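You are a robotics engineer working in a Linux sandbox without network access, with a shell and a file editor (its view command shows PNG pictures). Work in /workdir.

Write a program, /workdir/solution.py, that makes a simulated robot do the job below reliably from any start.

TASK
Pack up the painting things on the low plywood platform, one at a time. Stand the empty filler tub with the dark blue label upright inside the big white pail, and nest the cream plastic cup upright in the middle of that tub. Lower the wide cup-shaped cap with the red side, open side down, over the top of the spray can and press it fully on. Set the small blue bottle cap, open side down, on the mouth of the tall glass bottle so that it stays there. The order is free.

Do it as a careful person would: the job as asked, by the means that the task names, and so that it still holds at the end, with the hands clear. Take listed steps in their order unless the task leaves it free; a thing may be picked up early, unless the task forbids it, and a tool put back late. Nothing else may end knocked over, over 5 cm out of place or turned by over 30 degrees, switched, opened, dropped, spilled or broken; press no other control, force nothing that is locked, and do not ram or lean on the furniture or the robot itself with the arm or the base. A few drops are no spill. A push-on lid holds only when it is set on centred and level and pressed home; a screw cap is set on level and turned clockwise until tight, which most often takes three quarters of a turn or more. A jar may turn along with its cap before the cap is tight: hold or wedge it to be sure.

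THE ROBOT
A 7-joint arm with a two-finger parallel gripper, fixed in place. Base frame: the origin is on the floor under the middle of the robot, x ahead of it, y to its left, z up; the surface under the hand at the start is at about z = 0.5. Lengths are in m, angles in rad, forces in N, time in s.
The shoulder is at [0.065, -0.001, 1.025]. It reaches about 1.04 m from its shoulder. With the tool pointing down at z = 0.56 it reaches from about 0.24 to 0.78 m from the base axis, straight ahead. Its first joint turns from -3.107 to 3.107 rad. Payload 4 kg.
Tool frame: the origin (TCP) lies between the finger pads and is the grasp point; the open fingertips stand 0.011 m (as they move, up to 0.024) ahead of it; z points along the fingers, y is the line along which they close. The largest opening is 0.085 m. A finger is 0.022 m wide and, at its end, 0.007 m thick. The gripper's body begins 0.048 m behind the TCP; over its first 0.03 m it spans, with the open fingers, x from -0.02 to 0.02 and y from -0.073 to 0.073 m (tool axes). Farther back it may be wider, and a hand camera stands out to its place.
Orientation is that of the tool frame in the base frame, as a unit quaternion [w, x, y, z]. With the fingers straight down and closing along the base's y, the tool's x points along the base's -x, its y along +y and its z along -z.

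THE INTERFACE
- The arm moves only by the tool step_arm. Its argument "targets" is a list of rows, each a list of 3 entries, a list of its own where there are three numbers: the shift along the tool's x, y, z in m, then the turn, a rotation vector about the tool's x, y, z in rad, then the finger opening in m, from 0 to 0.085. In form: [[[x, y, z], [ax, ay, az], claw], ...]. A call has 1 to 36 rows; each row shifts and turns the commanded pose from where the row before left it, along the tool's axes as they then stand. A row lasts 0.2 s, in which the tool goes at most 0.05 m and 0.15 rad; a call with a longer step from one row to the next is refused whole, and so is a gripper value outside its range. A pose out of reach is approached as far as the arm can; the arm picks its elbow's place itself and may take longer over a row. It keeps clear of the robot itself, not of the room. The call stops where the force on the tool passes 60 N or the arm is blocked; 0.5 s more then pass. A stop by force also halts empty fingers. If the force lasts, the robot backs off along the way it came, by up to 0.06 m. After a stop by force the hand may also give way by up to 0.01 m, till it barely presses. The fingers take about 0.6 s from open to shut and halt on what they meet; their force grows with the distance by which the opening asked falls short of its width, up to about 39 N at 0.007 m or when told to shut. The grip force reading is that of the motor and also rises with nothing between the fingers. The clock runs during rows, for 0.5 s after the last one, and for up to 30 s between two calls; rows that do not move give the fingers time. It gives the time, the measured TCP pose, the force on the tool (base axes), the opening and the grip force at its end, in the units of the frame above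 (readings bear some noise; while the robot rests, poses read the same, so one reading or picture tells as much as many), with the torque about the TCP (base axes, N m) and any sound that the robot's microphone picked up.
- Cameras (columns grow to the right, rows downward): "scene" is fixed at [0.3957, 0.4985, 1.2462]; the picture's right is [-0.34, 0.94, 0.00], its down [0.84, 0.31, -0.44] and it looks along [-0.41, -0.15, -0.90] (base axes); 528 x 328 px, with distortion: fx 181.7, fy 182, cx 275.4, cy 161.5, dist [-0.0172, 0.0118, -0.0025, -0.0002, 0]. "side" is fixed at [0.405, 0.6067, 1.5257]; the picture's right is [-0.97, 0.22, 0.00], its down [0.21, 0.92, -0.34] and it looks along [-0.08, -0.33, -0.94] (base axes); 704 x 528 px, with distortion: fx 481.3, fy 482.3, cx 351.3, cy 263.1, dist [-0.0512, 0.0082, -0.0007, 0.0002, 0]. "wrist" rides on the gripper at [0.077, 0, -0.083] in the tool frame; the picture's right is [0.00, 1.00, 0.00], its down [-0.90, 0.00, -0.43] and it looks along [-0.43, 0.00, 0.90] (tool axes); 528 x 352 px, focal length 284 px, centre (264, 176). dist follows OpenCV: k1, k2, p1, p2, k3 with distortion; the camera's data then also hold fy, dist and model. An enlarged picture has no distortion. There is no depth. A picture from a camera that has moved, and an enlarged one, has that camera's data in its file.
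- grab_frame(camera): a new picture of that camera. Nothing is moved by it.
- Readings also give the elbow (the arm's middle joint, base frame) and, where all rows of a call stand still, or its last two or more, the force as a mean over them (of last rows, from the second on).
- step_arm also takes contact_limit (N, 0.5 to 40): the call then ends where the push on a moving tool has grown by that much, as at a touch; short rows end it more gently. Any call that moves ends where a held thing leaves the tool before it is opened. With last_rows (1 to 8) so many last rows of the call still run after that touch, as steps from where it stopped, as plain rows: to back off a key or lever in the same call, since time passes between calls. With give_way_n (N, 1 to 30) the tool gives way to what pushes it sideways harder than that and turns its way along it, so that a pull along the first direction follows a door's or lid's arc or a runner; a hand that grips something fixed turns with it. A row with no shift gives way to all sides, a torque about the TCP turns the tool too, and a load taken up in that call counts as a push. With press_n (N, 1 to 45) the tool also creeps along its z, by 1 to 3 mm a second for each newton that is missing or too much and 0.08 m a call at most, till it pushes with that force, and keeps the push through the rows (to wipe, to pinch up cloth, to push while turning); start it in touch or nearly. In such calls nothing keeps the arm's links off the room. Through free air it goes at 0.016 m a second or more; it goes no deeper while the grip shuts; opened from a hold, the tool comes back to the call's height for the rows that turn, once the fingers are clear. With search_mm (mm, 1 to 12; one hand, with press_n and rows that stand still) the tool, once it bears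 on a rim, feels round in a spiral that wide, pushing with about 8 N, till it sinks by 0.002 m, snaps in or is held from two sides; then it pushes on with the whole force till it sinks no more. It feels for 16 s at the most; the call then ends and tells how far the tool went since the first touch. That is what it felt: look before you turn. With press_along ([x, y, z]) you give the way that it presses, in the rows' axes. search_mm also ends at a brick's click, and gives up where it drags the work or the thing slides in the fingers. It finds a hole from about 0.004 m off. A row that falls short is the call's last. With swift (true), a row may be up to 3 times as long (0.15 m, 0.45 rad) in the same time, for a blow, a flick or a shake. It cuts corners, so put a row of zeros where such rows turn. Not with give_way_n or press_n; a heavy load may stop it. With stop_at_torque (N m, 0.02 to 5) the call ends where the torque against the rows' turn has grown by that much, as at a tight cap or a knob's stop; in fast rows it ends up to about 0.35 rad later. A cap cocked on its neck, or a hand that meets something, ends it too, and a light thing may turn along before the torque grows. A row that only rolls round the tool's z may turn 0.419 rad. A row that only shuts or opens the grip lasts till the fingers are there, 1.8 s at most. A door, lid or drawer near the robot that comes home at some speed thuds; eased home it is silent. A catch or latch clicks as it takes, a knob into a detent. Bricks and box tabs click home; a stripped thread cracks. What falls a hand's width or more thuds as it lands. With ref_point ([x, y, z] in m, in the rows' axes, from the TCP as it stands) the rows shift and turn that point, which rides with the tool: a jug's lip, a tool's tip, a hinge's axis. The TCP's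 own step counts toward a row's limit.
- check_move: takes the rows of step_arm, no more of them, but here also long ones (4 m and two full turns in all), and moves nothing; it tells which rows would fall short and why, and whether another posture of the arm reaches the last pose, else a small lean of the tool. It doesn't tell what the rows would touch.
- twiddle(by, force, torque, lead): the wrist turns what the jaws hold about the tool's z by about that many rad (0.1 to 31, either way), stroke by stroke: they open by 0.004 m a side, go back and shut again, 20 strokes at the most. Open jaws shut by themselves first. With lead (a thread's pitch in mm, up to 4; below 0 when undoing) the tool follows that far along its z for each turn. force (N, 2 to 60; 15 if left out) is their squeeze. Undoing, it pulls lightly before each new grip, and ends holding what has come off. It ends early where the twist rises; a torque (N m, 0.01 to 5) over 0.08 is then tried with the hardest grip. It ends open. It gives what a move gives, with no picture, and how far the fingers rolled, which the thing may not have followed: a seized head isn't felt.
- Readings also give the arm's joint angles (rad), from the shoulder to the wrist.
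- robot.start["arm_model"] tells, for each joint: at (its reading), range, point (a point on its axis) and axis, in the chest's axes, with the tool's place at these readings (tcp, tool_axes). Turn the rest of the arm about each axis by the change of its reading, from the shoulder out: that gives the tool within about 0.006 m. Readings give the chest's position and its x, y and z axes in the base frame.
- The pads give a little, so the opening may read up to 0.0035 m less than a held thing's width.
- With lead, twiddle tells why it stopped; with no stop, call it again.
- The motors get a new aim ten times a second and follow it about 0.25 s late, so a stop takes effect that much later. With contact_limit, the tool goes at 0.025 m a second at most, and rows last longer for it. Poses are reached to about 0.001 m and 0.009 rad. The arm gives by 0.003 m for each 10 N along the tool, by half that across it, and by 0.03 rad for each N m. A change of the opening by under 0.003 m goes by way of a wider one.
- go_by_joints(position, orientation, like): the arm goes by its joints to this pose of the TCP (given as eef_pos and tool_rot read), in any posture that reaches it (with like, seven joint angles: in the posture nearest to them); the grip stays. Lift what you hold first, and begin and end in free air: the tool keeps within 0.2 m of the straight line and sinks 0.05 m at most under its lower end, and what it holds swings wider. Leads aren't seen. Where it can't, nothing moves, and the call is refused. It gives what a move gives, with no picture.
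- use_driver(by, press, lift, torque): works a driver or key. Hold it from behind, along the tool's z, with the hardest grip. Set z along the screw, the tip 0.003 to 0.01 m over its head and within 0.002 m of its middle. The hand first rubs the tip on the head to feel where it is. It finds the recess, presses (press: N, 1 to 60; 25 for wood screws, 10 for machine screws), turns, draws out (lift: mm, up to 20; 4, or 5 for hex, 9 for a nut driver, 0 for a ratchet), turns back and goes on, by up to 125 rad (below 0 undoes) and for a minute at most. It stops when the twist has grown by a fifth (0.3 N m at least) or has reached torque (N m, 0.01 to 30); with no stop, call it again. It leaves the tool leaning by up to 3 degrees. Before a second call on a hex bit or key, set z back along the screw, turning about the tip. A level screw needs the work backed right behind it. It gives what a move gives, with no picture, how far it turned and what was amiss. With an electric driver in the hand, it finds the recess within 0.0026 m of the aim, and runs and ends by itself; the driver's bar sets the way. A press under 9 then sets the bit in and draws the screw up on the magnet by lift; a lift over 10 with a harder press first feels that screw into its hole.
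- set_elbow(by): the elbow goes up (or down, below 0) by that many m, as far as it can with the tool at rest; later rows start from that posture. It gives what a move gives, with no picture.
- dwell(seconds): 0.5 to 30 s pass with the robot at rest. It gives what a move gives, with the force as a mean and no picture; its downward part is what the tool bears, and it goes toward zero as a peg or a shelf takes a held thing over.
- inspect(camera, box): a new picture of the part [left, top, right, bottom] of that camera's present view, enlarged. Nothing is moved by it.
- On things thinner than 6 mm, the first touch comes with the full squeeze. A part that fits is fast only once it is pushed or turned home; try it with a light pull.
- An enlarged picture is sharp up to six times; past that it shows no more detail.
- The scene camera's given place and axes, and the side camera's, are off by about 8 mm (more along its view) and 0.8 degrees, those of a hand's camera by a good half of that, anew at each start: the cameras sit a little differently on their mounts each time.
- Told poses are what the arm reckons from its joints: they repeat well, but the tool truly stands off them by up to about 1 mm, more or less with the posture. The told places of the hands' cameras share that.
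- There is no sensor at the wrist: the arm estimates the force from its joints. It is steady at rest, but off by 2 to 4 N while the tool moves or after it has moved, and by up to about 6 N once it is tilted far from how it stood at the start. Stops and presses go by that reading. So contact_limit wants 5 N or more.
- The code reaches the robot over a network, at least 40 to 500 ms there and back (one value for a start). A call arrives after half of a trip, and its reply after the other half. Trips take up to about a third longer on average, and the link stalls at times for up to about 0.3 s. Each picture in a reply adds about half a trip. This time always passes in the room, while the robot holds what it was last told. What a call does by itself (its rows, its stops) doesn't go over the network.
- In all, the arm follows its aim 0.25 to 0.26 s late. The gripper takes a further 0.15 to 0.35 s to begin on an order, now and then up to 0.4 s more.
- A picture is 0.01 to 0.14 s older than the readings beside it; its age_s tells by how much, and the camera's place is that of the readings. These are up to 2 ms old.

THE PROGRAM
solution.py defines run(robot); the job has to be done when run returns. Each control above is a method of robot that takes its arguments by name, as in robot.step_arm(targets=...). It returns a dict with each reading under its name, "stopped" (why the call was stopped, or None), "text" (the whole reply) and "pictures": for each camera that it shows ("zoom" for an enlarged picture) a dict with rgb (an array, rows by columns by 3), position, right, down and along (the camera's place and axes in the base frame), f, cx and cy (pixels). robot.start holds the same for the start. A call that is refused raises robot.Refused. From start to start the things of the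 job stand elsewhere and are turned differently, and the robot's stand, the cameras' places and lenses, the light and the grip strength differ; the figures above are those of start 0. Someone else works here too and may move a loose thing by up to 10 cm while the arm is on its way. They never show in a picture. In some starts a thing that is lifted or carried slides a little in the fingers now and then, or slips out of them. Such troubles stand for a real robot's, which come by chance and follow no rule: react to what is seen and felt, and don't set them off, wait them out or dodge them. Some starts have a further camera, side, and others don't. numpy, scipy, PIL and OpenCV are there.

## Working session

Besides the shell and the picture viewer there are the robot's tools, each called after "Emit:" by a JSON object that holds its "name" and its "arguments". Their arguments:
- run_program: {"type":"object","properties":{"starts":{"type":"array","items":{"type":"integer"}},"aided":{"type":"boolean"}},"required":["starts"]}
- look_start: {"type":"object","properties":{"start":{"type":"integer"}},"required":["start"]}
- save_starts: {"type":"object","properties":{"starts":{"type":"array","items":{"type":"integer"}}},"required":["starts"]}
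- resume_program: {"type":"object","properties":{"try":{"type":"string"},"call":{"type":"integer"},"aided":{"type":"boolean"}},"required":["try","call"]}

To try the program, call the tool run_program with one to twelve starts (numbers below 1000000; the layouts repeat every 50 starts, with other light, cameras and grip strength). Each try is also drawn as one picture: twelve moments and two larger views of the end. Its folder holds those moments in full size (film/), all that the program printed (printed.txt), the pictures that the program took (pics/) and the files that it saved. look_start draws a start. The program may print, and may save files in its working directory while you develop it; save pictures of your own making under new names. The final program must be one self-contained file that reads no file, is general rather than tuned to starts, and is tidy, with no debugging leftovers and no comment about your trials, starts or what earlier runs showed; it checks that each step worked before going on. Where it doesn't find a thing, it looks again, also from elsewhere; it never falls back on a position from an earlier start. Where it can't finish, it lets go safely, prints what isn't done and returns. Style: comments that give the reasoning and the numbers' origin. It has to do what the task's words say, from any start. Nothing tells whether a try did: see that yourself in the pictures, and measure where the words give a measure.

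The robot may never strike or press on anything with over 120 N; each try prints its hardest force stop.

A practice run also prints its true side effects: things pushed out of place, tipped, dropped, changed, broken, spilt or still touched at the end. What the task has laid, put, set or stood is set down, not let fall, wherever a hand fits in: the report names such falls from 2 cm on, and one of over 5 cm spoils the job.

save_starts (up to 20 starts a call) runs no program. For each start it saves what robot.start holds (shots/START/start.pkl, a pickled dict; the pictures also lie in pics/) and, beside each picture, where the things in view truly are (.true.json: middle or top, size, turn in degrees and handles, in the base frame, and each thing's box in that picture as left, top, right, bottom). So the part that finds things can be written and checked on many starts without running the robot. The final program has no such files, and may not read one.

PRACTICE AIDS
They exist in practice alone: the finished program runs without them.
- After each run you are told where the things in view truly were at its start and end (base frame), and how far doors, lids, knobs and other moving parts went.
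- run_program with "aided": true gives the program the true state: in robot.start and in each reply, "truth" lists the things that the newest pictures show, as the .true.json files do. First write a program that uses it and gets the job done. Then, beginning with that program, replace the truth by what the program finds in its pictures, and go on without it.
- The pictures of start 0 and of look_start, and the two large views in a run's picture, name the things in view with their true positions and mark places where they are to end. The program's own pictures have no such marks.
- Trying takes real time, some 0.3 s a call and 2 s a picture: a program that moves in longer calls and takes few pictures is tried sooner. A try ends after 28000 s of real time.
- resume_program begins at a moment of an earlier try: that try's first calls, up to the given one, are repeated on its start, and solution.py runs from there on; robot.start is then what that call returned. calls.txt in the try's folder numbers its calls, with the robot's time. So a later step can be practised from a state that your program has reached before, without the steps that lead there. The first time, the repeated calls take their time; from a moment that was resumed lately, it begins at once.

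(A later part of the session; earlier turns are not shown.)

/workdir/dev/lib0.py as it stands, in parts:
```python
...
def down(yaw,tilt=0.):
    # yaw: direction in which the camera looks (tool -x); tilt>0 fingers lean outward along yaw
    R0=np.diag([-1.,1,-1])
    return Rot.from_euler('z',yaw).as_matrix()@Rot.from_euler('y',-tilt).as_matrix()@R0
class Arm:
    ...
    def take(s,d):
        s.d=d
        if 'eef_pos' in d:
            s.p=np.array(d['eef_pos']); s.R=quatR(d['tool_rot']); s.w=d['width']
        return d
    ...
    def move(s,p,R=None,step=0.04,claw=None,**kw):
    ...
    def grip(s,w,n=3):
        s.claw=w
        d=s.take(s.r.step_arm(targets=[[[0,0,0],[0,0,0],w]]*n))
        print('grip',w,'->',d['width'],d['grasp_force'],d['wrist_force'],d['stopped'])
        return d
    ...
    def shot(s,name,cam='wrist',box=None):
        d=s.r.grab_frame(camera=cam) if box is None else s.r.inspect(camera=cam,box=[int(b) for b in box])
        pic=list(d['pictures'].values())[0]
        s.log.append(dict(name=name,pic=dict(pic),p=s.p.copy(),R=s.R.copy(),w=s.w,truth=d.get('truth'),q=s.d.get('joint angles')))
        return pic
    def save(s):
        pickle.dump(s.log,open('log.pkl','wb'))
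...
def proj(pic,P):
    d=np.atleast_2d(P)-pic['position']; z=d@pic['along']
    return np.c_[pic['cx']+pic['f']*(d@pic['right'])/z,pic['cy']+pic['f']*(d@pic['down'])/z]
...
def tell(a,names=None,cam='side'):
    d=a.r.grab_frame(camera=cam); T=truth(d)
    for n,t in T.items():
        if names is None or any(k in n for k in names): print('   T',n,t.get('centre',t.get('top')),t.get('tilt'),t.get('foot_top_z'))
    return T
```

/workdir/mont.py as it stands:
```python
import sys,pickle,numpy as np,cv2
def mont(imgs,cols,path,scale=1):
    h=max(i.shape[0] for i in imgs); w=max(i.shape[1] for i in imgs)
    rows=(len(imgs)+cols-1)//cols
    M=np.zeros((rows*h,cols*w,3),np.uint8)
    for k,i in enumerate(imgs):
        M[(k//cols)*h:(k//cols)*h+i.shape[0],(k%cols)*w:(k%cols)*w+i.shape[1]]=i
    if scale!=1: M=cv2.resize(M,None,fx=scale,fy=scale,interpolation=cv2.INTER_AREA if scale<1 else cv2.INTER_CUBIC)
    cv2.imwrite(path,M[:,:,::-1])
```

```bash
cd /workdir; d=$(ls -d runs/* | tail -1); grep "==\|   T\|STOP" $d/printed.txt | cut -c1-200; tail -28 $d/printed.txt | grep move;  python3 -c "
import sys; sys.path.insert(0,'dev')
from rect import *
L=pickle.load(open('$d/log.pkl','rb'))
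mont([l['pic']['rgb'] for l in L],4,'v/a.png',0.8)"
```

```text
== empty filler tub 0.0 0.054 [0.662 0.22 ]
   T empty filler tub [0.662, 0.22, 0.567] 0 [0.5, 0.635]
   T empty filler tub [0.663, 0.22, 0.598] 1 [0.529, 0.666]
== empty filler tub 0.0 0.058 [0.665 0.218]
   T empty filler tub [0.665, 0.218, 0.568] 0 [0.501, 0.636]
   T empty filler tub [0.665, 0.219, 0.598] 0 [0.53, 0.666]
== empty filler tub -0.01 0.054 [0.666 0.218]
   T empty filler tub [0.666, 0.218, 0.567] 0 [0.5, 0.635]
   T empty filler tub [0.666, 0.219, 0.597] 0 [0.529, 0.664]
== empty filler tub -0.01 0.06 [0.666 0.218]
   T empty filler tub [0.665, 0.218, 0.567] 0 [0.5, 0.635]
   T empty filler tub [0.666, 0.217, 0.597] 1 [0.529, 0.666]
== empty filler tub 0.009 0.056 [0.666 0.216]
   T empty filler tub [0.666, 0.216, 0.568] 0 [0.5, 0.636]
   T empty filler tub [0.666, 0.215, 0.598] 0 [0.53, 0.666]
== plastic cup 0.007 0.044 [0.675 0.003]
   T plastic cup [0.675, 0.003, 0.543] 1 [0.499, 0.586]
   T plastic cup [0.676, 0.003, 0.573] 1 [0.53, 0.616]
== plastic cup 0.007 0.048 [0.676 0.003]
   T plastic cup [0.677, 0.004, 0.543] 1 [0.499, 0.586]
   T plastic cup [0.677, 0.003, 0.572] 1 [0.528, 0.615]
== plastic cup -0.008 0.044 [0.678 0.004]
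   T plastic cup [0.678, 0.004, 0.543] 1 [0.499, 0.586]
   T plastic cup [0.677, 0.003, 0.572] 0 [0.53, 0.615]
== plastic cup -0.008 0.05 [0.68  0.004]
   T plastic cup [0.68, 0.004, 0.542] 1 [0.499, 0.586]
   T plastic cup [0.681, 0.004, 0.572] 1 [0.528, 0.615]
== plastic cup 0.012 0.048 [0.681 0.004]
   T plastic cup [0.681, 0.004, 0.542] 0 [0.499, 0.585]
   T plastic cup [0.681, 0.004, 0.571] 0 [0.528, 0.614]
   T empty filler tub [0.666, 0.214, 0.567] 0 [0.5, 0.635]
   T plastic cup [0.667, 0.213, 0.71] 1 [0.667, 0.753]
   T empty filler tub [0.666, 0.214, 0.567] 0 [0.5, 0.635]
   T plastic cup [0.666, 0.215, 0.65] 0 [0.607, 0.693]
   T empty filler tub [0.666, 0.214, 0.567] 0 [0.5, 0.635]
   T plastic cup [0.667, 0.214, 0.611] 0 [0.568, 0.654]
   T empty filler tub [0.666, 0.214, 0.567] 0 [0.5, 0.635]
   T plastic cup [0.667, 0.214, 0.6] 1 [0.557, 0.643]
   T empty filler tub [0.666, 0.214, 0.567] 0 [0.5, 0.635]
   T plastic cup [0.667, 0.214, 0.591] 0 [0.548, 0.633]
   T empty filler tub [0.666, 0.214, 0.567] 0 [0.5, 0.635]
   T plastic cup [0.667, 0.214, 0.58] 1 [0.537, 0.623]
   T empty filler tub [0.667, 0.214, 0.567] 0 [0.5, 0.635]
   T plastic cup [0.668, 0.215, 0.571] 1 [0.527, 0.614]
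   T empty filler tub [0.667, 0.214, 0.567] 0 [0.5, 0.635]
   T plastic cup [0.668, 0.214, 0.548] 1 [0.505, 0.592]
move [0.68  0.004 0.76 ] err mm [ 0.3  0.5 -0.3] rot [-0.0003  0.002   0.0029] F [-0.5, -0.9, -0.6] w 0.0453 0.0 t 157.9
move [0.666 0.214 0.76 ] err mm [-0.5  1.1  0. ] rot [-0.0011 -0.0062 -0.0053] F [0.4, -1.1, -1.7] w 0.0453 0.1 t 160.0
move [0.666 0.214 0.76 ] err mm [ 0.4 -0.8 -0.4] rot [0.0056 0.0029 0.0049] F [0.0, -0.7, -2.5] w 0.0453 0.1 t 160.9
move [0.666 0.214 0.7  ] err mm [-0.9  0.  -0.3] rot [-0.0037 -0.0026 -0.001 ] F [0.9, -1.1, -0.9] w 0.0453 0.1 t 164.4
move [0.666 0.214 0.66 ] err mm [ 0.1 -0.3  0.3] rot [-0.004  -0.0006 -0.001 ] F [1.4, 1.5, -2.2] w 0.0453 0.1 t 167.1
move [0.666 0.214 0.65 ] err mm [ 0.2  0.  -0.3] rot [ 0.0011  0.0062 -0.001 ] F [1.2, -0.3, -2.2] w 0.0453 0.0 t 168.5
move [0.666 0.214 0.64 ] err mm [0.  0.4 0.7] rot [ 0.0029 -0.0056 -0.001 ] F [-0.3, -0.7, -2.8] w 0.0453 0.0 t 170.0
move [0.666 0.214 0.63 ] err mm [-0.3 -0.7 -0.5] rot [-0.004  -0.0006 -0.001 ] F [1.3, 0.5, -2.0] w 0.0453 0.0 t 171.6
move [0.666 0.214 0.62 ] err mm [0.3 0.2 0.4] rot [0.0011 0.0062 0.0088] F [1.2, 1.2, -0.6] w 0.0453 0.0 t 173.1
move [0.666 0.214 0.76 ] err mm [0.3 0.2 0.8] rot [ 0.0029 -0.0056 -0.001 ] F [0.3, -0.5, -1.0] w 0.0297 0.1 t 177.2
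```

View /workdir/v/a.png

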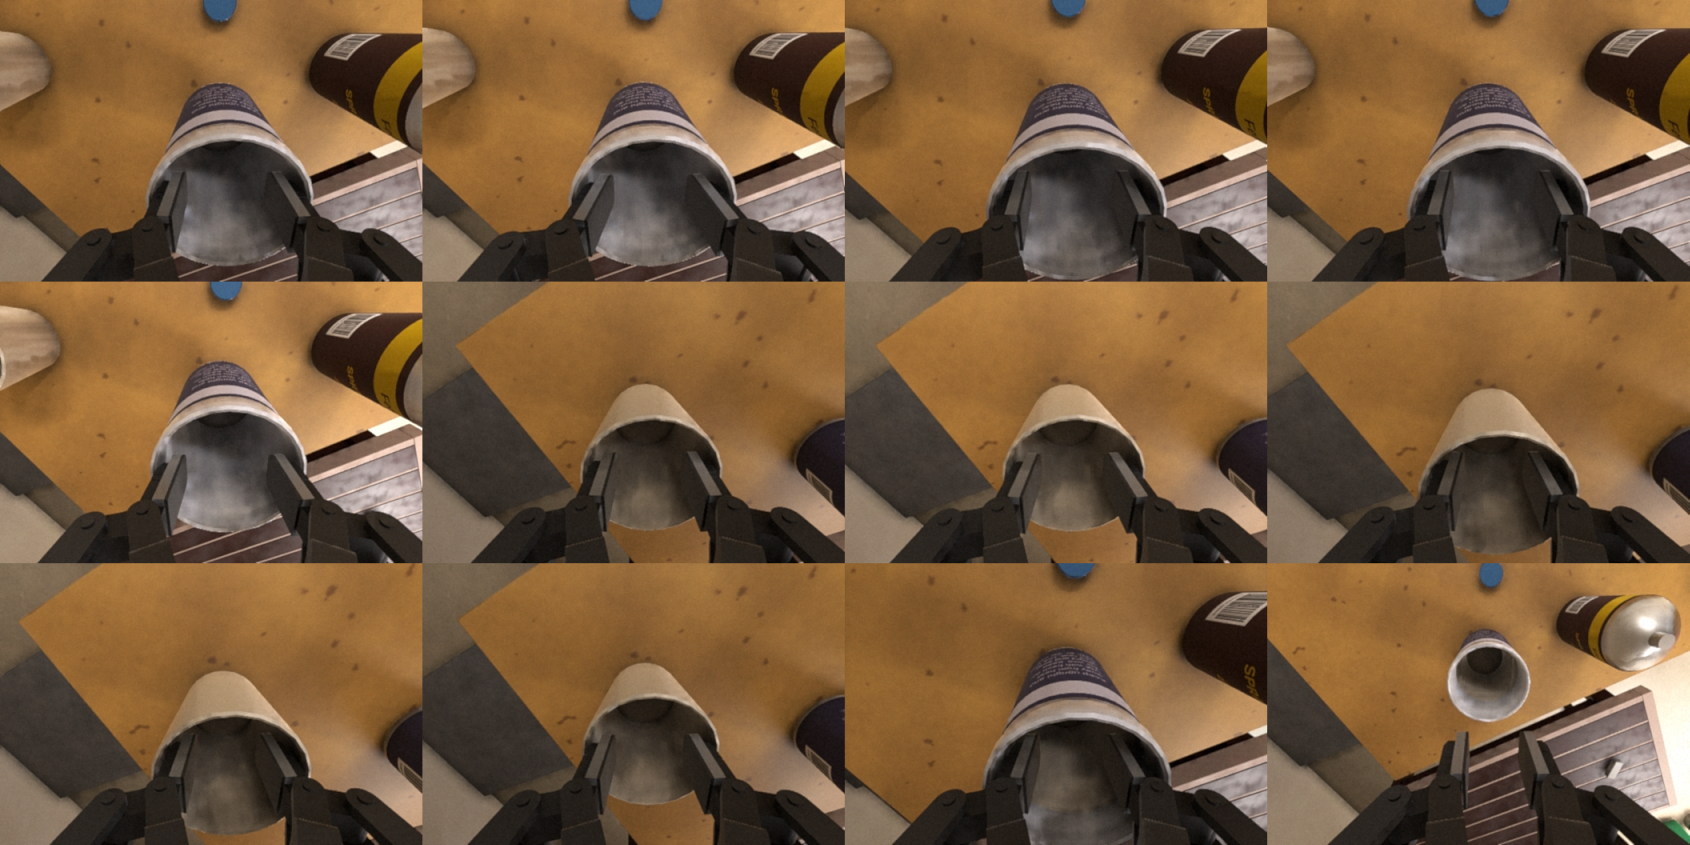

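```bash
cd /workdir; cat > dev/e5.py <<'E'
def run(robot):
    a=Arm(robot)
    sc=np.array([.434,.471]);can=np.array([.58,.329]);bc=np.array([.561,.188]);bo=np.array([.408,.275])
    side=robot.start['pictures']['side']; scene=robot.start['pictures']['scene']
    def far(name,P,h=30):
        c=proj(scene,P)[0]; a.shot(name,'scene',[c[0]-h*1.5,c[1]-h,c[0]+h*1.5,c[1]+h])
    R=down(0.8)
    a.move([.5,.1,.85],R); a.move([*sc,.85],R); a.move([*sc,.6],R); a.move([*sc,.543],R,step=.02); a.grip(0.0); tell(a,['can cap'])
    a.shot('sc_grip')
    a.move([*sc,.74],R); a.shot('sc_lift'); a.move([*can,.74],R); a.move([*can,.74],R); tell(a,['can']); a.shot('sc_over')
    d=a.move([*can,.65],R,contact_limit=5); print(d['text']); tell(a,['can']); a.shot('sc_touch'); far('x',[*can,.66])
    for f in (10,20,30,40):
        d=a.take(robot.step_arm(targets=[[[0,0,0],[0,0,0],0.0]]*8,press_n=f)); print(f,d['text']); tell(a,['can'])
    a.shot('sc_press')
    a.grip(.085); a.move([*can,.80],R); tell(a,['can']); a.shot('sc_done'); far('x',[*can,.66])
    R=down(0.4)
    a.move([*bc,.80],R,claw=.05); a.move([*bc,.56],R); a.move([*bc,.5265],R,step=.01); a.shot('bc_pre'); a.grip(0.0); tell(a,['screw'])
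    a.move([*bc,.80],R); a.shot('bc_lift'); a.move([*bo,.80],R); a.move([*bo,.80],R); tell(a,['screw','bottle']); a.shot('bc_over')
    d=a.move([*bo,.755],R,step=.004,contact_limit=5); print(d['text']); tell(a,['screw','bottle']); a.shot('bc_touch'); far('x',[*bo,.76])
    a.grip(.05); a.move([*bo,.83],R); tell(a,['screw','bottle']); a.shot('bc_done'); far('x',[*bo,.76])
    a.save()
E
cat dev/lib0.py dev/e5.py > solution.py
cat > show.sh <<'E'
d=$(ls -d runs/* | tail -1); grep -v "^chest\|^joint\|^elbow\|^tool_rot\|^time_s\|^wrist_torq\|^grasp_f\|^width" $d/printed.txt | cut -c1-250;  python3 -c "
import sys; sys.path.insert(0,'dev')
from rect import *
L=pickle.load(open('$d/log.pkl','rb'))
mont([l['pic']['rgb'] for l in L],4,'v/a.png',0.8)"
E
```

```text
(no output)
```

Emit:
{"name": "run_program", "arguments": {"starts": [5], "aided": true}}

```text
start 5: the program ran to its end; ended at 58 s after 52 calls; force stops 0; side effects: none; picture: runs/007_start5/film.png
truly, at the start (base frame, m): screw cap middle [0.561, 0.188, 0.507], turned -45.0 degrees; glass bottle middle [0.408, 0.275, 0.627], turned 51.0 degrees; spray paint can middle [0.58, 0.329, 0.586], turned 85.0 degrees; empty filler tub middle [0.662, 0.22, 0.567], turned 171.0 degrees; white pot top [0.197, 0.415, 0.504], turned 154.0 degrees; plastic cup middle [0.675, 0.003, 0.542], turned -179.0 degrees
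truly, at the end (base frame, m): screw cap middle [0.412, 0.278, 0.756], turned -47.0 degrees; glass bottle middle [0.408, 0.275, 0.627], turned 51.0 degrees; spray paint can middle [0.583, 0.328, 0.586], turned 85.0 degrees; empty filler tub middle [0.662, 0.22, 0.567], turned 171.0 degrees; white pot top [0.197, 0.415, 0.504], turned 154.0 degrees; plastic cup middle [0.675, 0.003, 0.542], turned -179.0 degrees; spray can cap middle [0.583, 0.328, 0.669], turned -45.0 degrees; white pail middle [0.197, 0.415, 0.6], turned 154.0 degrees
]
   T spray can cap [0.584, 0.329, 0.669] 1 [0.644, 0.695]
grip 0.085 -> 0.0851 0.0 [1.8, 1.5, -1.8] None
move [0.58  0.329 0.8  ] err mm [ -5.7  -3.5 -30.4] rot [ 0.0055 -0.0129 -0.0011] F [1.5, 1.2, -1.6] w 0.0851 0.1 t 36.4
   T spray paint can [0.583, 0.328, 0.586] 0 [0.5, 0.672]
   T spray can cap [0.583, 0.328, 0.669] 0 [0.644, 0.694]
move [0.561 0.188 0.8  ] err mm [-0.2 -0.4  0.8] rot [-0.0012 -0.0043  0.0013] F [0.8, -2.2, 0.0] w 0.0504 0.0 t 38.9
move [0.561 0.188 0.56 ] err mm [ 2.1 -0.1  0. ] rot [0.0035 0.0028 0.0013] F [1.8, 0.0, -1.2] w 0.0504 0.1 t 41.0
move [0.561  0.188  0.5265] err mm [-1.3 -0.6 -0.5] rot [0.0039 0.0008 0.0013] F [1.4, -1.0, -1.9] w 0.0504 0.0 t 42.6
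grip 0.0 -> 0.032 23.1 [3.4, -1.5, 0.2] None
   T screw cap [0.561, 0.188, 0.507] 0 [0.5, 0.514]
move [0.561 0.188 0.8  ] err mm [-0.7  0.   0.7] rot [-0.0024  0.0016  0.0013] F [-1.2, -0.4, -1.2] w 0.032 22.4 t 47.2
move [0.408 0.275 0.8  ] err mm [-0.6 -0.1 -0.5] rot [0.0059 0.0012 0.0013] F [0.0, 1.3, -2.0] w 0.032 23.1 t 49.3
move [0.408 0.275 0.8  ] err mm [ 0.1 -0.8  0.5] rot [-0.0028  0.0035 -0.007 ] F [-1.5, 0.4, -1.7] w 0.032 22.8 t 50.2
   T screw cap [0.41, 0.275, 0.781] 0 [0.774, 0.788]
   T glass bottle [0.408, 0.275, 0.627] 0 [0.5, 0.754]
STOP stopped in row 8: the force on the tool changed by as much as was asked; the commanded pose now lies on the row's line, as far along as the tool got
move [0.408 0.275 0.755] err mm [ 0.6  0.8 24.7] rot [-0.0024  0.0016  0.0013] F [0.9, -1.9, -3.2] w 0.032 23.0 t 53.2
time_s: 53.2
eef_pos: [0.4086, 0.2758, 0.7797]
tool_rot: [0.001, -0.198, 0.98, 0.001]
wrist_force: [0.9, -1.9, -3.2]
wrist_torque: [0.48, 0.18, -0.24]
width: 0.032
grasp_force: 23.0
joint angles: [1.079, 0.757, 0.623, 1.876, -0.656, 0.717, -2.817]
elbow: [0.2039, 0.2543, 1.3279]
joints allow a turn about the tool's z of: [0.698, -6.283]
chest position: [0.0, 0.0001, 1.0247]
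chest axes: [[1.0, 0.0, 0.0], [0.0, 1.0, 0.0], [0.0, 0.0, 1.0]]
stopped in row 8: the force on the tool changed by as much as was asked; the commanded pose now lies on the row's line, as far along as the tool got
   T screw cap [0.41, 0.276, 0.76] 2 [0.753, 0.768]
   T glass bottle [0.408, 0.275, 0.627] 0 [0.5, 0.754]
grip 0.05 -> 0.0499 0.1 [1.0, -1.8, -3.1] None
move [0.408 0.275 0.83 ] err mm [-0.1  0.2  0.4] rot [ 0.0004 -0.002   0.0013] F [0.4, -0.3, -1.1] w 0.0499 0.0 t 57.1
   T screw cap [0.412, 0.278, 0.756] 33 [0.74, 0.773]
   T glass bottle [0.408, 0.275, 0.627] 0 [0.5, 0.754]
```

```bash
cd /workdir; bash show.sh
```

```text
move [0.5  0.1  0.85] err mm [-0.2 -0.9  0. ] rot [ 0.0023 -0.0055  0.0007] F [1.8, -0.5, -2.6] w 0.0851 0.0 t 2.1
move [0.434 0.471 0.85 ] err mm [0.2 1.4 1.3] rot [ 0.0003  0.0045 -0.0011] F [0.4, 0.4, -1.2] w 0.0851 0.1 t 4.8
move [0.434 0.471 0.6  ] err mm [ 0.3 -0.5 -0.5] rot [-0.0008  0.0018 -0.003 ] F [1.7, 0.3, -1.1] w 0.0851 0.0 t 7.1
move [0.434 0.471 0.543] err mm [-0.5  0.8 -0.3] rot [-0.0008  0.0018  0.0052] F [0.2, -1.6, -0.5] w 0.0851 0.0 t 8.4
grip 0.0 -> 0.066 23.1 [1.2, -0.1, -1.6] None
   T spray can cap [0.433, 0.472, 0.525] 1 [0.5, 0.55]
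move [0.434 0.471 0.74 ] err mm [ 0.4 -1.1 -0.2] rot [ 0.0045 -0.0003 -0.003 ] F [1.8, 0.8, -1.9] w 0.066 22.3 t 13.1
move [0.58  0.329 0.74 ] err mm [-0.1  0.9 -1.2] rot [-0.01   -0.0021  0.0033] F [-0.7, -0.8, -0.4] w 0.066 22.8 t 15.3
move [0.58  0.329 0.74 ] err mm [ 0.6 -1.7  0.2] rot [-0.0003 -0.0045 -0.0056] F [0.5, -0.3, -1.2] w 0.066 22.8 t 16.2
   T spray paint can [0.58, 0.329, 0.586] 0 [0.5, 0.672]
   T spray can cap [0.581, 0.328, 0.722] 1 [0.697, 0.748]
STOP stopped in row 3: the force on the tool changed by as much as was asked; the commanded pose now lies on the row's line, as far along as the tool got
move [0.58  0.329 0.65 ] err mm [ 0.2  1.1 37.5] rot [-0.0003 -0.0045  0.0033] F [0.9, 0.5, -0.2] w 0.066 23.1 t 20.1
eef_pos: [0.5802, 0.3301, 0.6875]
wrist_force: [0.9, 0.5, -0.2]
heard: snap
stopped in row 3: the force on the tool changed by as much as was asked; the commanded pose now lies on the row's line, as far along as the tool got
   T spray paint can [0.58, 0.329, 0.586] 0 [0.5, 0.672]
   T spray can cap [0.58, 0.33, 0.669] 1 [0.644, 0.695]
10 time_s: 23.5
eef_pos: [0.5819, 0.3296, 0.6873]
wrist_force: [-0.8, -2.2, 11.4]
mean force: [-0.9, -1.52, 8.86]
   T spray paint can [0.582, 0.329, 0.586] 1 [0.499, 0.672]
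   T spray can cap [0.582, 0.33, 0.669] 1 [0.644, 0.695]
20 time_s: 26.1
eef_pos: [0.5848, 0.3309, 0.687]
wrist_force: [-1.3, -1.0, 19.8]
mean force: [-1.58, -0.97, 18.51]
   T spray paint can [0.583, 0.329, 0.586] 1 [0.499, 0.673]
   T spray can cap [0.585, 0.331, 0.67] 1 [0.644, 0.696]
30 time_s: 28.8
eef_pos: [0.5857, 0.3318, 0.6635]
wrist_force: [-0.2, -2.2, 20.7]
mean force: [-1.18, -2.08, 18.47]
   T spray paint can [0.582, 0.328, 0.586] 0 [0.5, 0.672]
   T spray can cap [0.582, 0.328, 0.669] 0 [0.644, 0.694]
40 time_s: 31.5
eef_pos: [0.5879, 0.333, 0.6625]
wrist_force: [-5.8, -3.2, 39.7]
mean force: [-4.95, -3.67, 36.8]
   T spray paint can [0.583, 0.329, 0.586] 1 [0.499, 0.672]
   T spray can cap [0.584, 0.329, 0.669] 1 [0.644, 0.695]
grip 0.085 -> 0.0851 0.0 [1.8, 1.5, -1.8] None
move [0.58  0.329 0.8  ] err mm [ -5.7  -3.5 -30.4] rot [ 0.0055 -0.0129 -0.0011] F [1.5, 1.2, -1.6] w 0.0851 0.1 t 36.4
   T spray paint can [0.583, 0.328, 0.586] 0 [0.5, 0.672]
   T spray can cap [0.583, 0.328, 0.669] 0 [0.644, 0.694]
move [0.561 0.188 0.8  ] err mm [-0.2 -0.4  0.8] rot [-0.0012 -0.0043  0.0013] F [0.8, -2.2, 0.0] w 0.0504 0.0 t 38.9
move [0.561 0.188 0.56 ] err mm [ 2.1 -0.1  0. ] rot [0.0035 0.0028 0.0013] F [1.8, 0.0, -1.2] w 0.0504 0.1 t 41.0
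move [0.561  0.188  0.5265] err mm [-1.3 -0.6 -0.5] rot [0.0039 0.0008 0.0013] F [1.4, -1.0, -1.9] w 0.0504 0.0 t 42.6
grip 0.0 -> 0.032 23.1 [3.4, -1.5, 0.2] None
   T screw cap [0.561, 0.188, 0.507] 0 [0.5, 0.514]
move [0.561 0.188 0.8  ] err mm [-0.7  0.   0.7] rot [-0.0024  0.0016  0.0013] F [-1.2, -0.4, -1.2] w 0.032 22.4 t 47.2
move [0.408 0.275 0.8  ] err mm [-0.6 -0.1 -0.5] rot [0.0059 0.0012 0.0013] F [0.0, 1.3, -2.0] w 0.032 23.1 t 49.3
move [0.408 0.275 0.8  ] err mm [ 0.1 -0.8  0.5] rot [-0.0028  0.0035 -0.007 ] F [-1.5, 0.4, -1.7] w 0.032 22.8 t 50.2
   T screw cap [0.41, 0.275, 0.781] 0 [0.774, 0.788]
   T glass bottle [0.408, 0.275, 0.627] 0 [0.5, 0.754]
STOP stopped in row 8: the force on the tool changed by as much as was asked; the commanded pose now lies on the row's line, as far along as the tool got
move [0.408 0.275 0.755] err mm [ 0.6  0.8 24.7] rot [-0.0024  0.0016  0.0013] F [0.9, -1.9, -3.2] w 0.032 23.0 t 53.2
eef_pos: [0.4086, 0.2758, 0.7797]
wrist_force: [0.9, -1.9, -3.2]
stopped in row 8: the force on the tool changed by as much as was asked; the commanded pose now lies on the row's line, as far along as the tool got
   T screw cap [0.41, 0.276, 0.76] 2 [0.753, 0.768]
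   T glass bottle [0.408, 0.275, 0.627] 0 [0.5, 0.754]
grip 0.05 -> 0.0499 0.1 [1.0, -1.8, -3.1] None
move [0.408 0.275 0.83 ] err mm [-0.1  0.2  0.4] rot [ 0.0004 -0.002   0.0013] F [0.4, -0.3, -1.1] w 0.0499 0.0 t 57.1
   T screw cap [0.412, 0.278, 0.756] 33 [0.74, 0.773]
   T glass bottle [0.408, 0.275, 0.627] 0 [0.5, 0.754]
```

View /workdir/v/a.png

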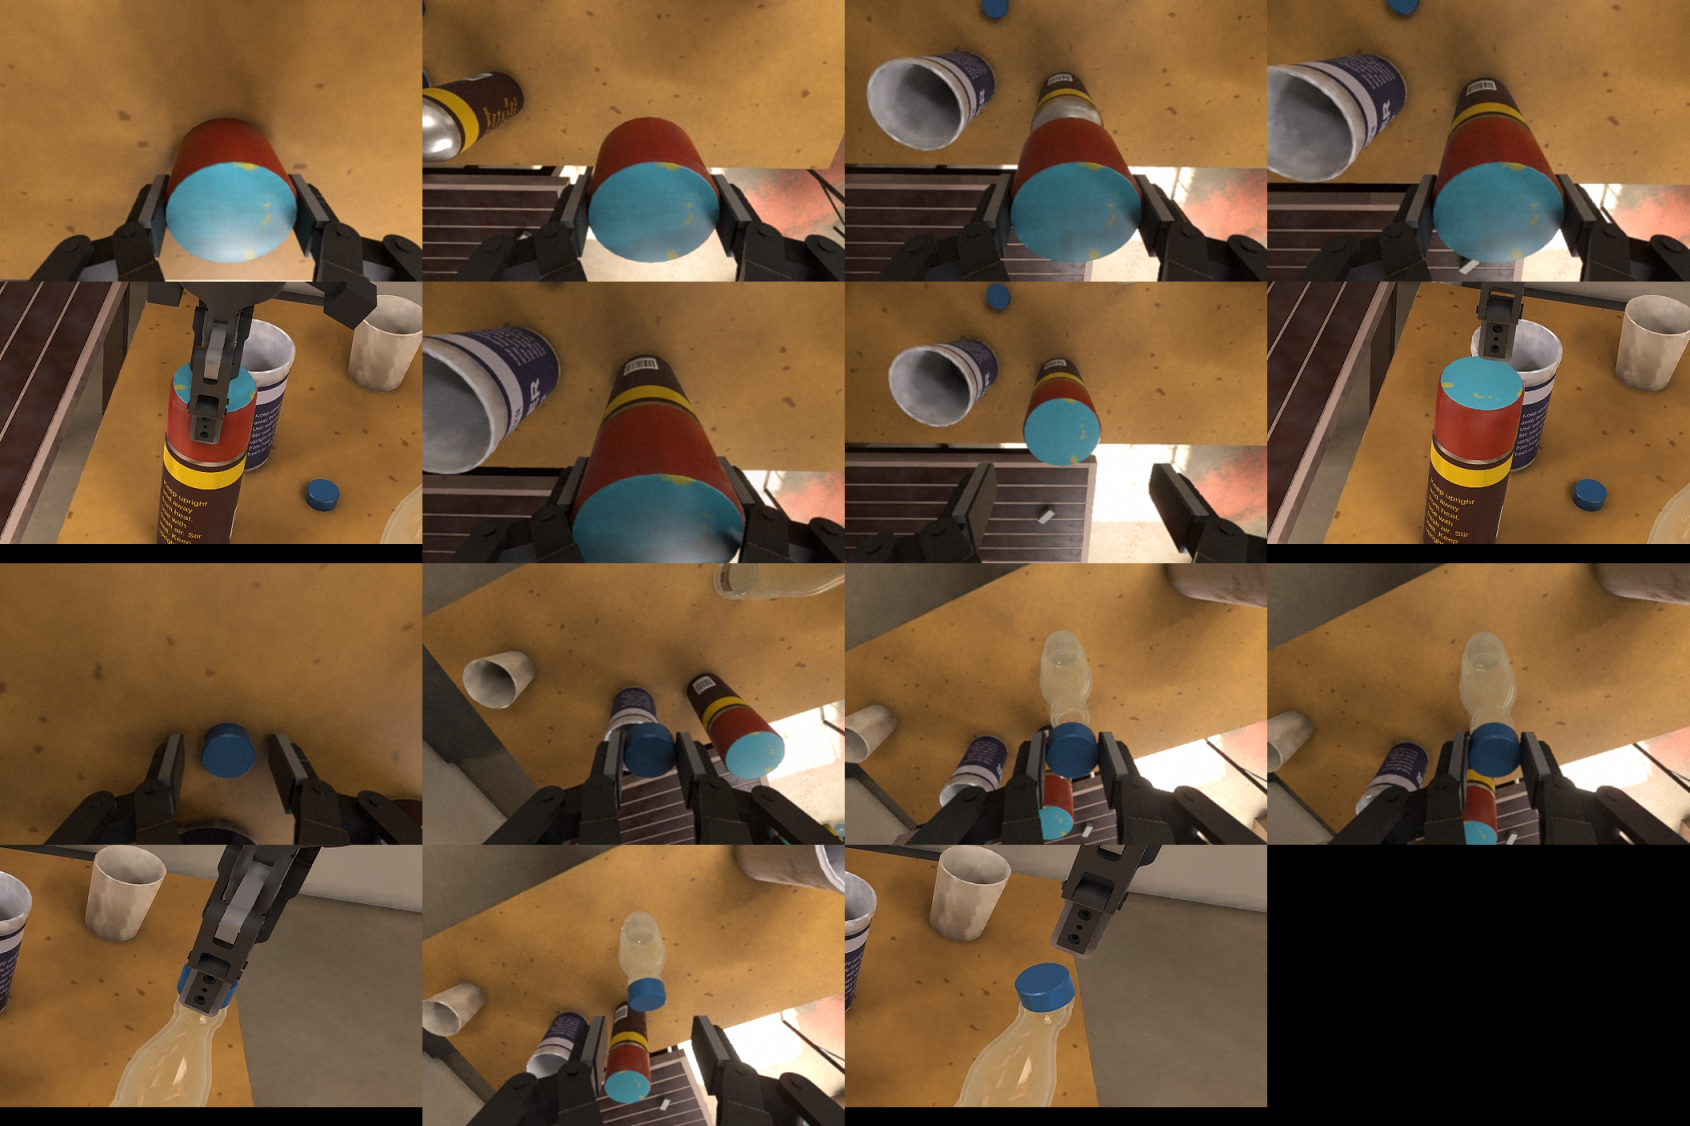

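```bash
cd /workdir; cat > dev/stats.py <<'E'
import pickle,json,glob,numpy as np,itertools,sys
sys.path.insert(0,'.')
from mont import *
A={}
for s in range(30):
    T={}
    for f in glob.glob(f'shots/{s}/pics/*.true.json'):
        for t in json.load(open(f))['things']: T[t['name']]=t
    A[s]={k:np.array(v.get('centre',v.get('top'))) for k,v in T.items()}
names=['empty filler tub','plastic cup','screw cap','glass bottle','spray paint can','white pot','spray can cap']
for n in names:
    P=np.array([A[s][n] for s in A if n in A[s]])
    r=np.hypot(P[:,0]-.06,P[:,1]); az=np.degrees(np.arctan2(P[:,1],P[:,0]-.06))
    print(n,len(P),'r',np.sort(r)[[0,1,2,-3,-2,-1]].round(3) if len(P)>5 else r,'az',az.min().round(),az.max().round(),'z',set(P[:,2]))
for a,b in itertools.combinations(names[:6],2):
    print(a,'|',b,np.sort([np.linalg.norm(A[s][a][:2]-A[s][b][:2]) for s in A if a in A[s] and b in A[s]])[:4].round(3))
print(set(k for s in A for k in A[s]))
D=[pickle.load(open(f'shots/{s}/start.pkl','rb')) for s in range(30)]
print([ (s,list(d['pictures'])) for s,d in enumerate(D) if 'side' not in d['pictures']])
mont([d['pictures']['side']['rgb'] for d in D[6:26]],5,'v/a.png',0.55)
E
python3 dev/stats.py
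```

```text
empty filler tub 30 r [0.367 0.411 0.451 0.75  0.757 0.824] az -3.0 55.0 z {np.float64(0.567)}
plastic cup 30 r [0.459 0.465 0.547 0.769 0.786 0.801] az -4.0 51.0 z {np.float64(0.542)}
screw cap 30 r [0.457 0.49  0.49  0.664 0.683 0.696] az 6.0 45.0 z {np.float64(0.507)}
glass bottle 30 r [0.428 0.44  0.444 0.689 0.706 0.723] az 15.0 65.0 z {np.float64(0.627)}
spray paint can 30 r [0.348 0.383 0.39  0.615 0.616 0.629] az 6.0 57.0 z {np.float64(0.586)}
white pot 29 r [0.414 0.436 0.437 0.563 0.58  0.589] az 34.0 84.0 z {np.float64(0.504)}
spray can cap 2 r [0.65140617 0.59998083] az 50.0 51.0 z {np.float64(0.525)}
empty filler tub | plastic cup [0.13  0.13  0.134 0.137]
empty filler tub | screw cap [0.081 0.103 0.106 0.113]
empty filler tub | glass bottle [0.119 0.145 0.171 0.187]
empty filler tub | spray paint can [0.126 0.136 0.145 0.156]
empty filler tub | white pot [0.17  0.185 0.278 0.359]
plastic cup | screw cap [0.08  0.081 0.083 0.09 ]
plastic cup | glass bottle [0.114 0.12  0.15  0.17 ]
plastic cup | spray paint can [0.13  0.131 0.16  0.163]
plastic cup | white pot [0.261 0.33  0.347 0.349]
screw cap | glass bottle [0.088 0.089 0.091 0.095]
screw cap | spray paint can [0.076 0.077 0.077 0.078]
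screw cap | white pot [0.212 0.225 0.258 0.267]
glass bottle | spray paint can [0.092 0.098 0.11  0.111]
glass bottle | white pot [0.148 0.149 0.185 0.199]
spray paint can | white pot [0.161 0.169 0.194 0.231]
{'screw cap', 'white pail', 'spray can cap', 'glass bottle', 'empty filler tub', 'white pot', 'spray paint can', 'plastic cup'}
[]
```

View /workdir/v/a.png

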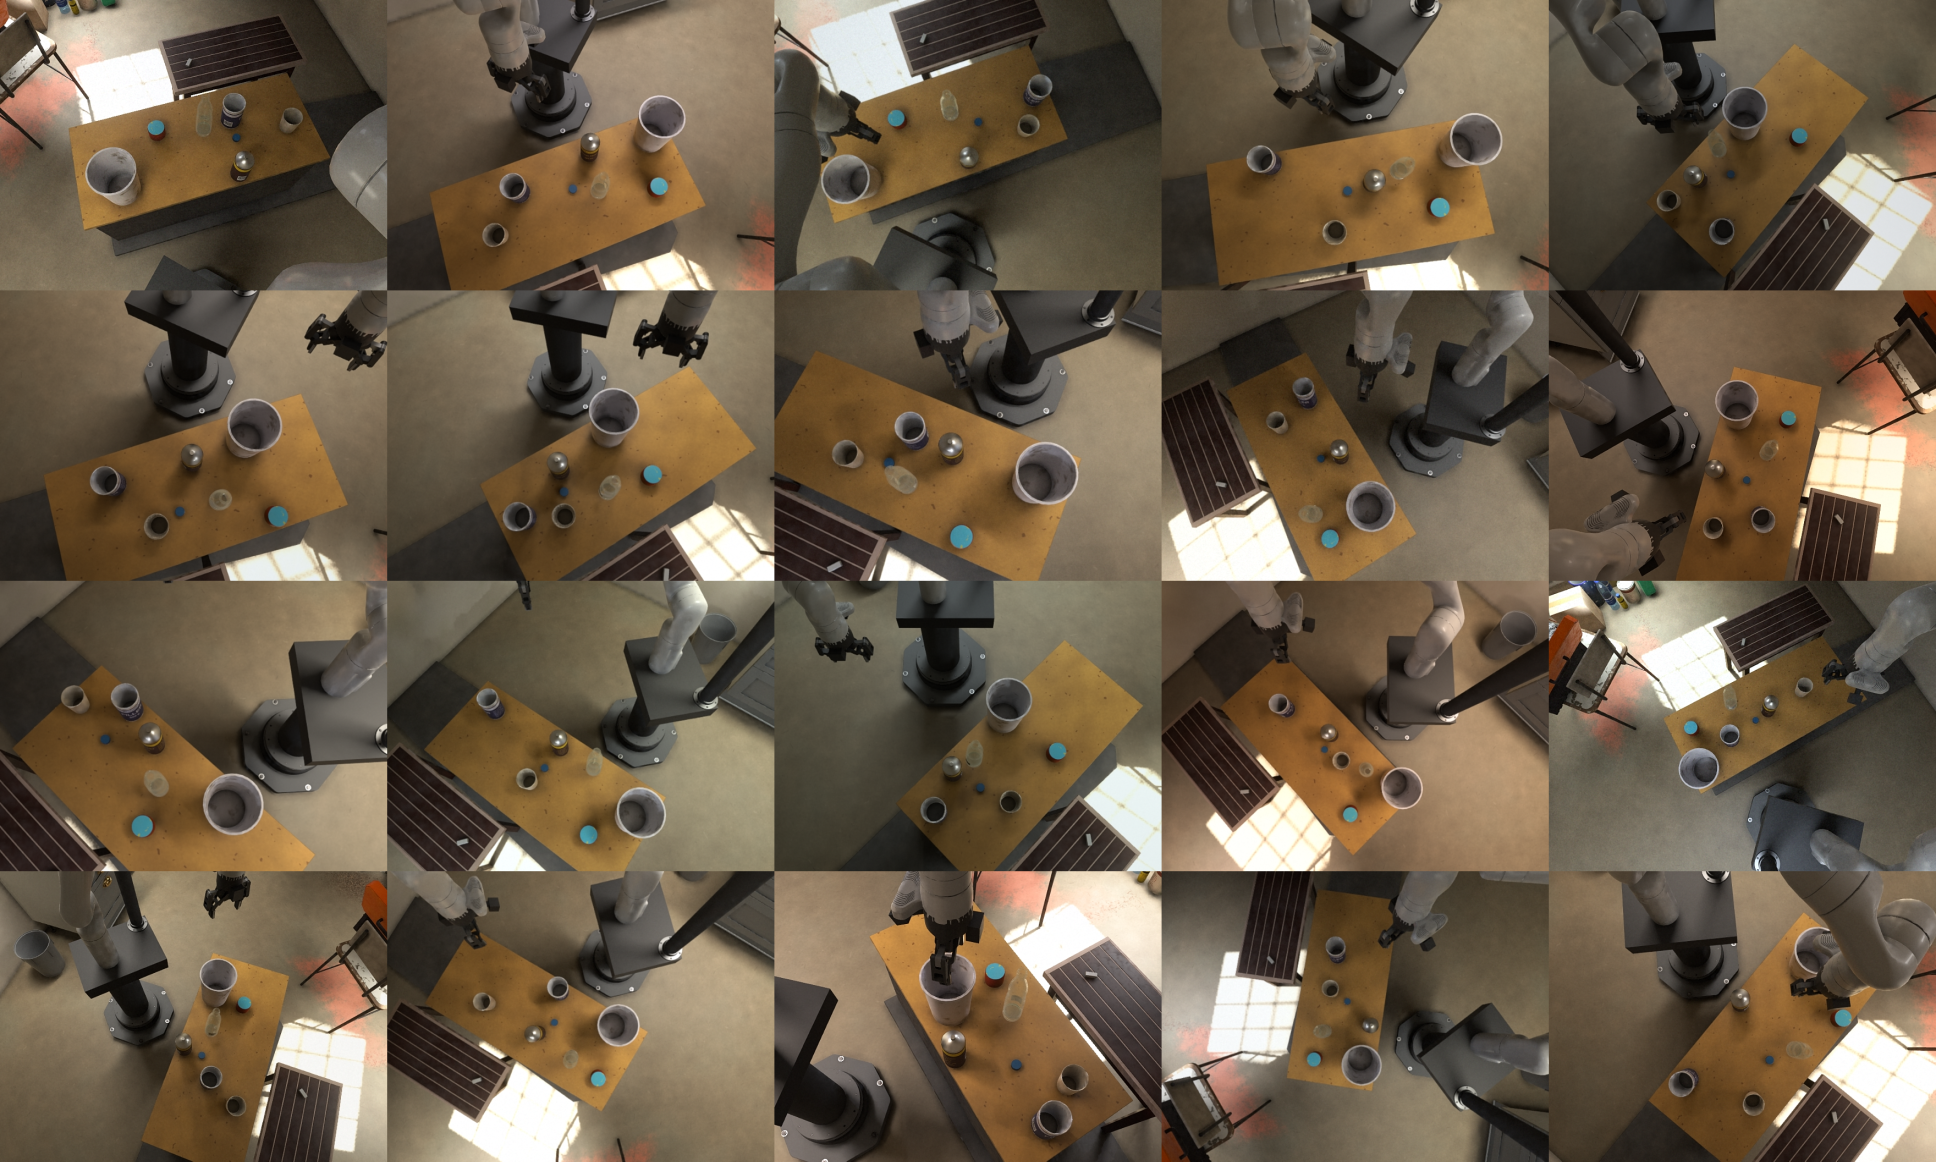

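```bash
cd /workdir; cat > dev/lib1.py <<'E'
import numpy as np, cv2, pickle, time
from scipy.spatial.transform import Rotation as Rot
def quatR(q): return Rot.from_quat([q[1],q[2],q[3],q[0]]).as_matrix()
def tool_axes(yaw,lean):
    # yaw: heading of tool +x (camera side); lean>0: fingers lean toward that heading
    return Rot.from_euler('ZY',[yaw,-lean]).as_matrix()@np.diag([1.,-1,-1])
AX=np.array([0.06,0.])
def azim(p): return np.arctan2(p[1]-AX[1],p[0]-AX[0])
CAMP=np.array([0.077,0,-0.083]); CAMT=np.arcsin(0.4305)
class Arm:
    def __init__(s,robot):
        s.r=robot; s.take(robot.start); s.claw=0.085; s.log=[]
        s.cp=s.p.copy(); s.cR=s.R.copy()
        j=robot.start['joint angles']
        yaw=np.arctan2(s.R[1,0],s.R[0,0]); nat=azim(s.p)+j[6]
        s.yaw=nat+(yaw-nat+np.pi)%(2*np.pi)-np.pi; s.lean=0.
    def take(s,d):
        s.d=d
        s.p=np.array(d['eef_pos']); s.R=quatR(d['tool_rot']); s.w=d['width']
        return d
    def move(s,p,yaw=None,lean=None,step=0.04,claw=None,rest=0,**kw):
        yaw=s.yaw if yaw is None else yaw; lean=s.lean if lean is None else lean
        if claw is not None: s.claw=claw
        p=np.array(p,float)
        n=int(max(1,np.ceil(np.linalg.norm(p-s.cp)/step),np.ceil(np.hypot(yaw-s.yaw,lean-s.lean)/.13)))
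        rows=[];p0,R0=s.cp,s.cR
        for t in np.arange(1,n+1)/n:
            p1=s.cp+(p-s.cp)*t;R1=tool_axes(s.yaw+(yaw-s.yaw)*t,s.lean+(lean-s.lean)*t)
            rows.append([(R0.T@(p1-p0)).tolist(),Rot.from_matrix(R0.T@R1).as_rotvec().tolist(),s.claw]);p0,R0=p1,R1
        rows+=[[[0,0,0],[0,0,0],s.claw]]*rest
        for i in range(0,len(rows),36):
            d=s.take(s.r.step_arm(targets=rows[i:i+36],**kw))
            if d['stopped']: print('STOP',d['stopped']);break
        u=(p-s.cp)/(np.linalg.norm(p-s.cp)+1e-9)
        s.cp=s.cp+u*((s.p-s.cp)@u) if d['stopped'] else p
        s.cR=R1;s.yaw=yaw;s.lean=lean
        print('move',p.round(4),'err mm',((s.p-p)*1e3).round(1),'rot',Rot.from_matrix(R1@s.R.T).as_rotvec().round(3),'F',d['wrist_force'],'w',d['width'],'t',d['time_s'],np.round(d['joint angles'],1).tolist())
        return d
    def grip(s,w,n=1):
        s.claw=w
        d=s.take(s.r.step_arm(targets=[[[0,0,0],[0,0,0],w]]*n))
        print('grip',w,'->',d['width'],d['grasp_force'],d['wrist_force'],d['stopped'])
        return d
    def shot(s,name,cam='wrist',box=None):
        d=s.r.grab_frame(camera=cam) if box is None else s.r.inspect(camera=cam,box=[int(b) for b in box])
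        pic=list(d['pictures'].values())[0]
        s.log.append(dict(name=name,pic=dict(pic),p=s.p.copy(),R=s.R.copy(),w=s.w,truth=d.get('truth'),q=s.d.get('joint angles')))
        return pic
    def cam_to(s,c,yaw,lean,**kw):
        return s.move(np.asarray(c)-tool_axes(yaw,lean)@CAMP,yaw,lean,**kw)
    def save(s):
        pickle.dump(s.log,open('log.pkl','wb'))
def truth(d):
    t=d.get('truth') or []
    return {x['name']:x for x in t}
def proj(pic,P):
    d=np.atleast_2d(P)-pic['position']; z=d@pic['along']
    return np.c_[pic['cx']+pic['f']*(d@pic['right'])/z,pic['cy']+pic['f']*(d@pic['down'])/z]
def tell(a,names=None,cam='side'):
    d=a.r.grab_frame(camera=cam); T=truth(d)
    for n,t in T.items():
        if names is None or any(k in n for k in names): print('   T',n,t.get('centre',t.get('top')),t.get('tilt'),t.get('foot_top_z'))
    return T
def zoom_at(a,name,P,rad,cam='wrist'):
    f=283.6
    pos=a.p+a.R@CAMP
    pic=dict(position=pos,right=a.R[:,1],along=a.R@np.array([-np.sin(CAMT),0,np.cos(CAMT)]),down=a.R@np.array([-np.cos(CAMT),0,-np.sin(CAMT)]),f=f,cx=264,cy=176)
    c=proj(pic,P)[0]; h=max(30,f*rad/((P-pos)@pic['along'])); w=h*1.5
    return a.shot(name,cam,[max(0,c[0]-w),max(0,c[1]-h),min(528,c[0]+w),min(352,c[1]+h)])
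def polar(r,az,z): return np.array([AX[0]+r*np.cos(az),AX[1]+r*np.sin(az),z])
E
cat > dev/e6.py <<'E'
def run(robot):
    a=Arm(robot)
    azs=[0.15,0.7,1.25]
    if azim(a.p)>0.7: azs=azs[::-1]
    for az in azs:
        a.cam_to(polar(.58,az,1.08),az,0.55); a.shot('survey')
    az=0.7
    a.cam_to(polar(.38,az,1.0),az,0.85); a.shot('cal')
    a.cam_to(polar(.68,az,.93),az,0.); a.shot('cal')
    for dy in (1.4,2.6,-1.4,-2.6):
        a.move(polar(.58,az,.86),az+dy,0); a.shot('cal'); 
    a.log[0]['T']=truth(robot.grab_frame(camera='side'))
    a.save()
E
cat dev/lib1.py dev/e6.py > solution.py
```

```text
(no output)
```

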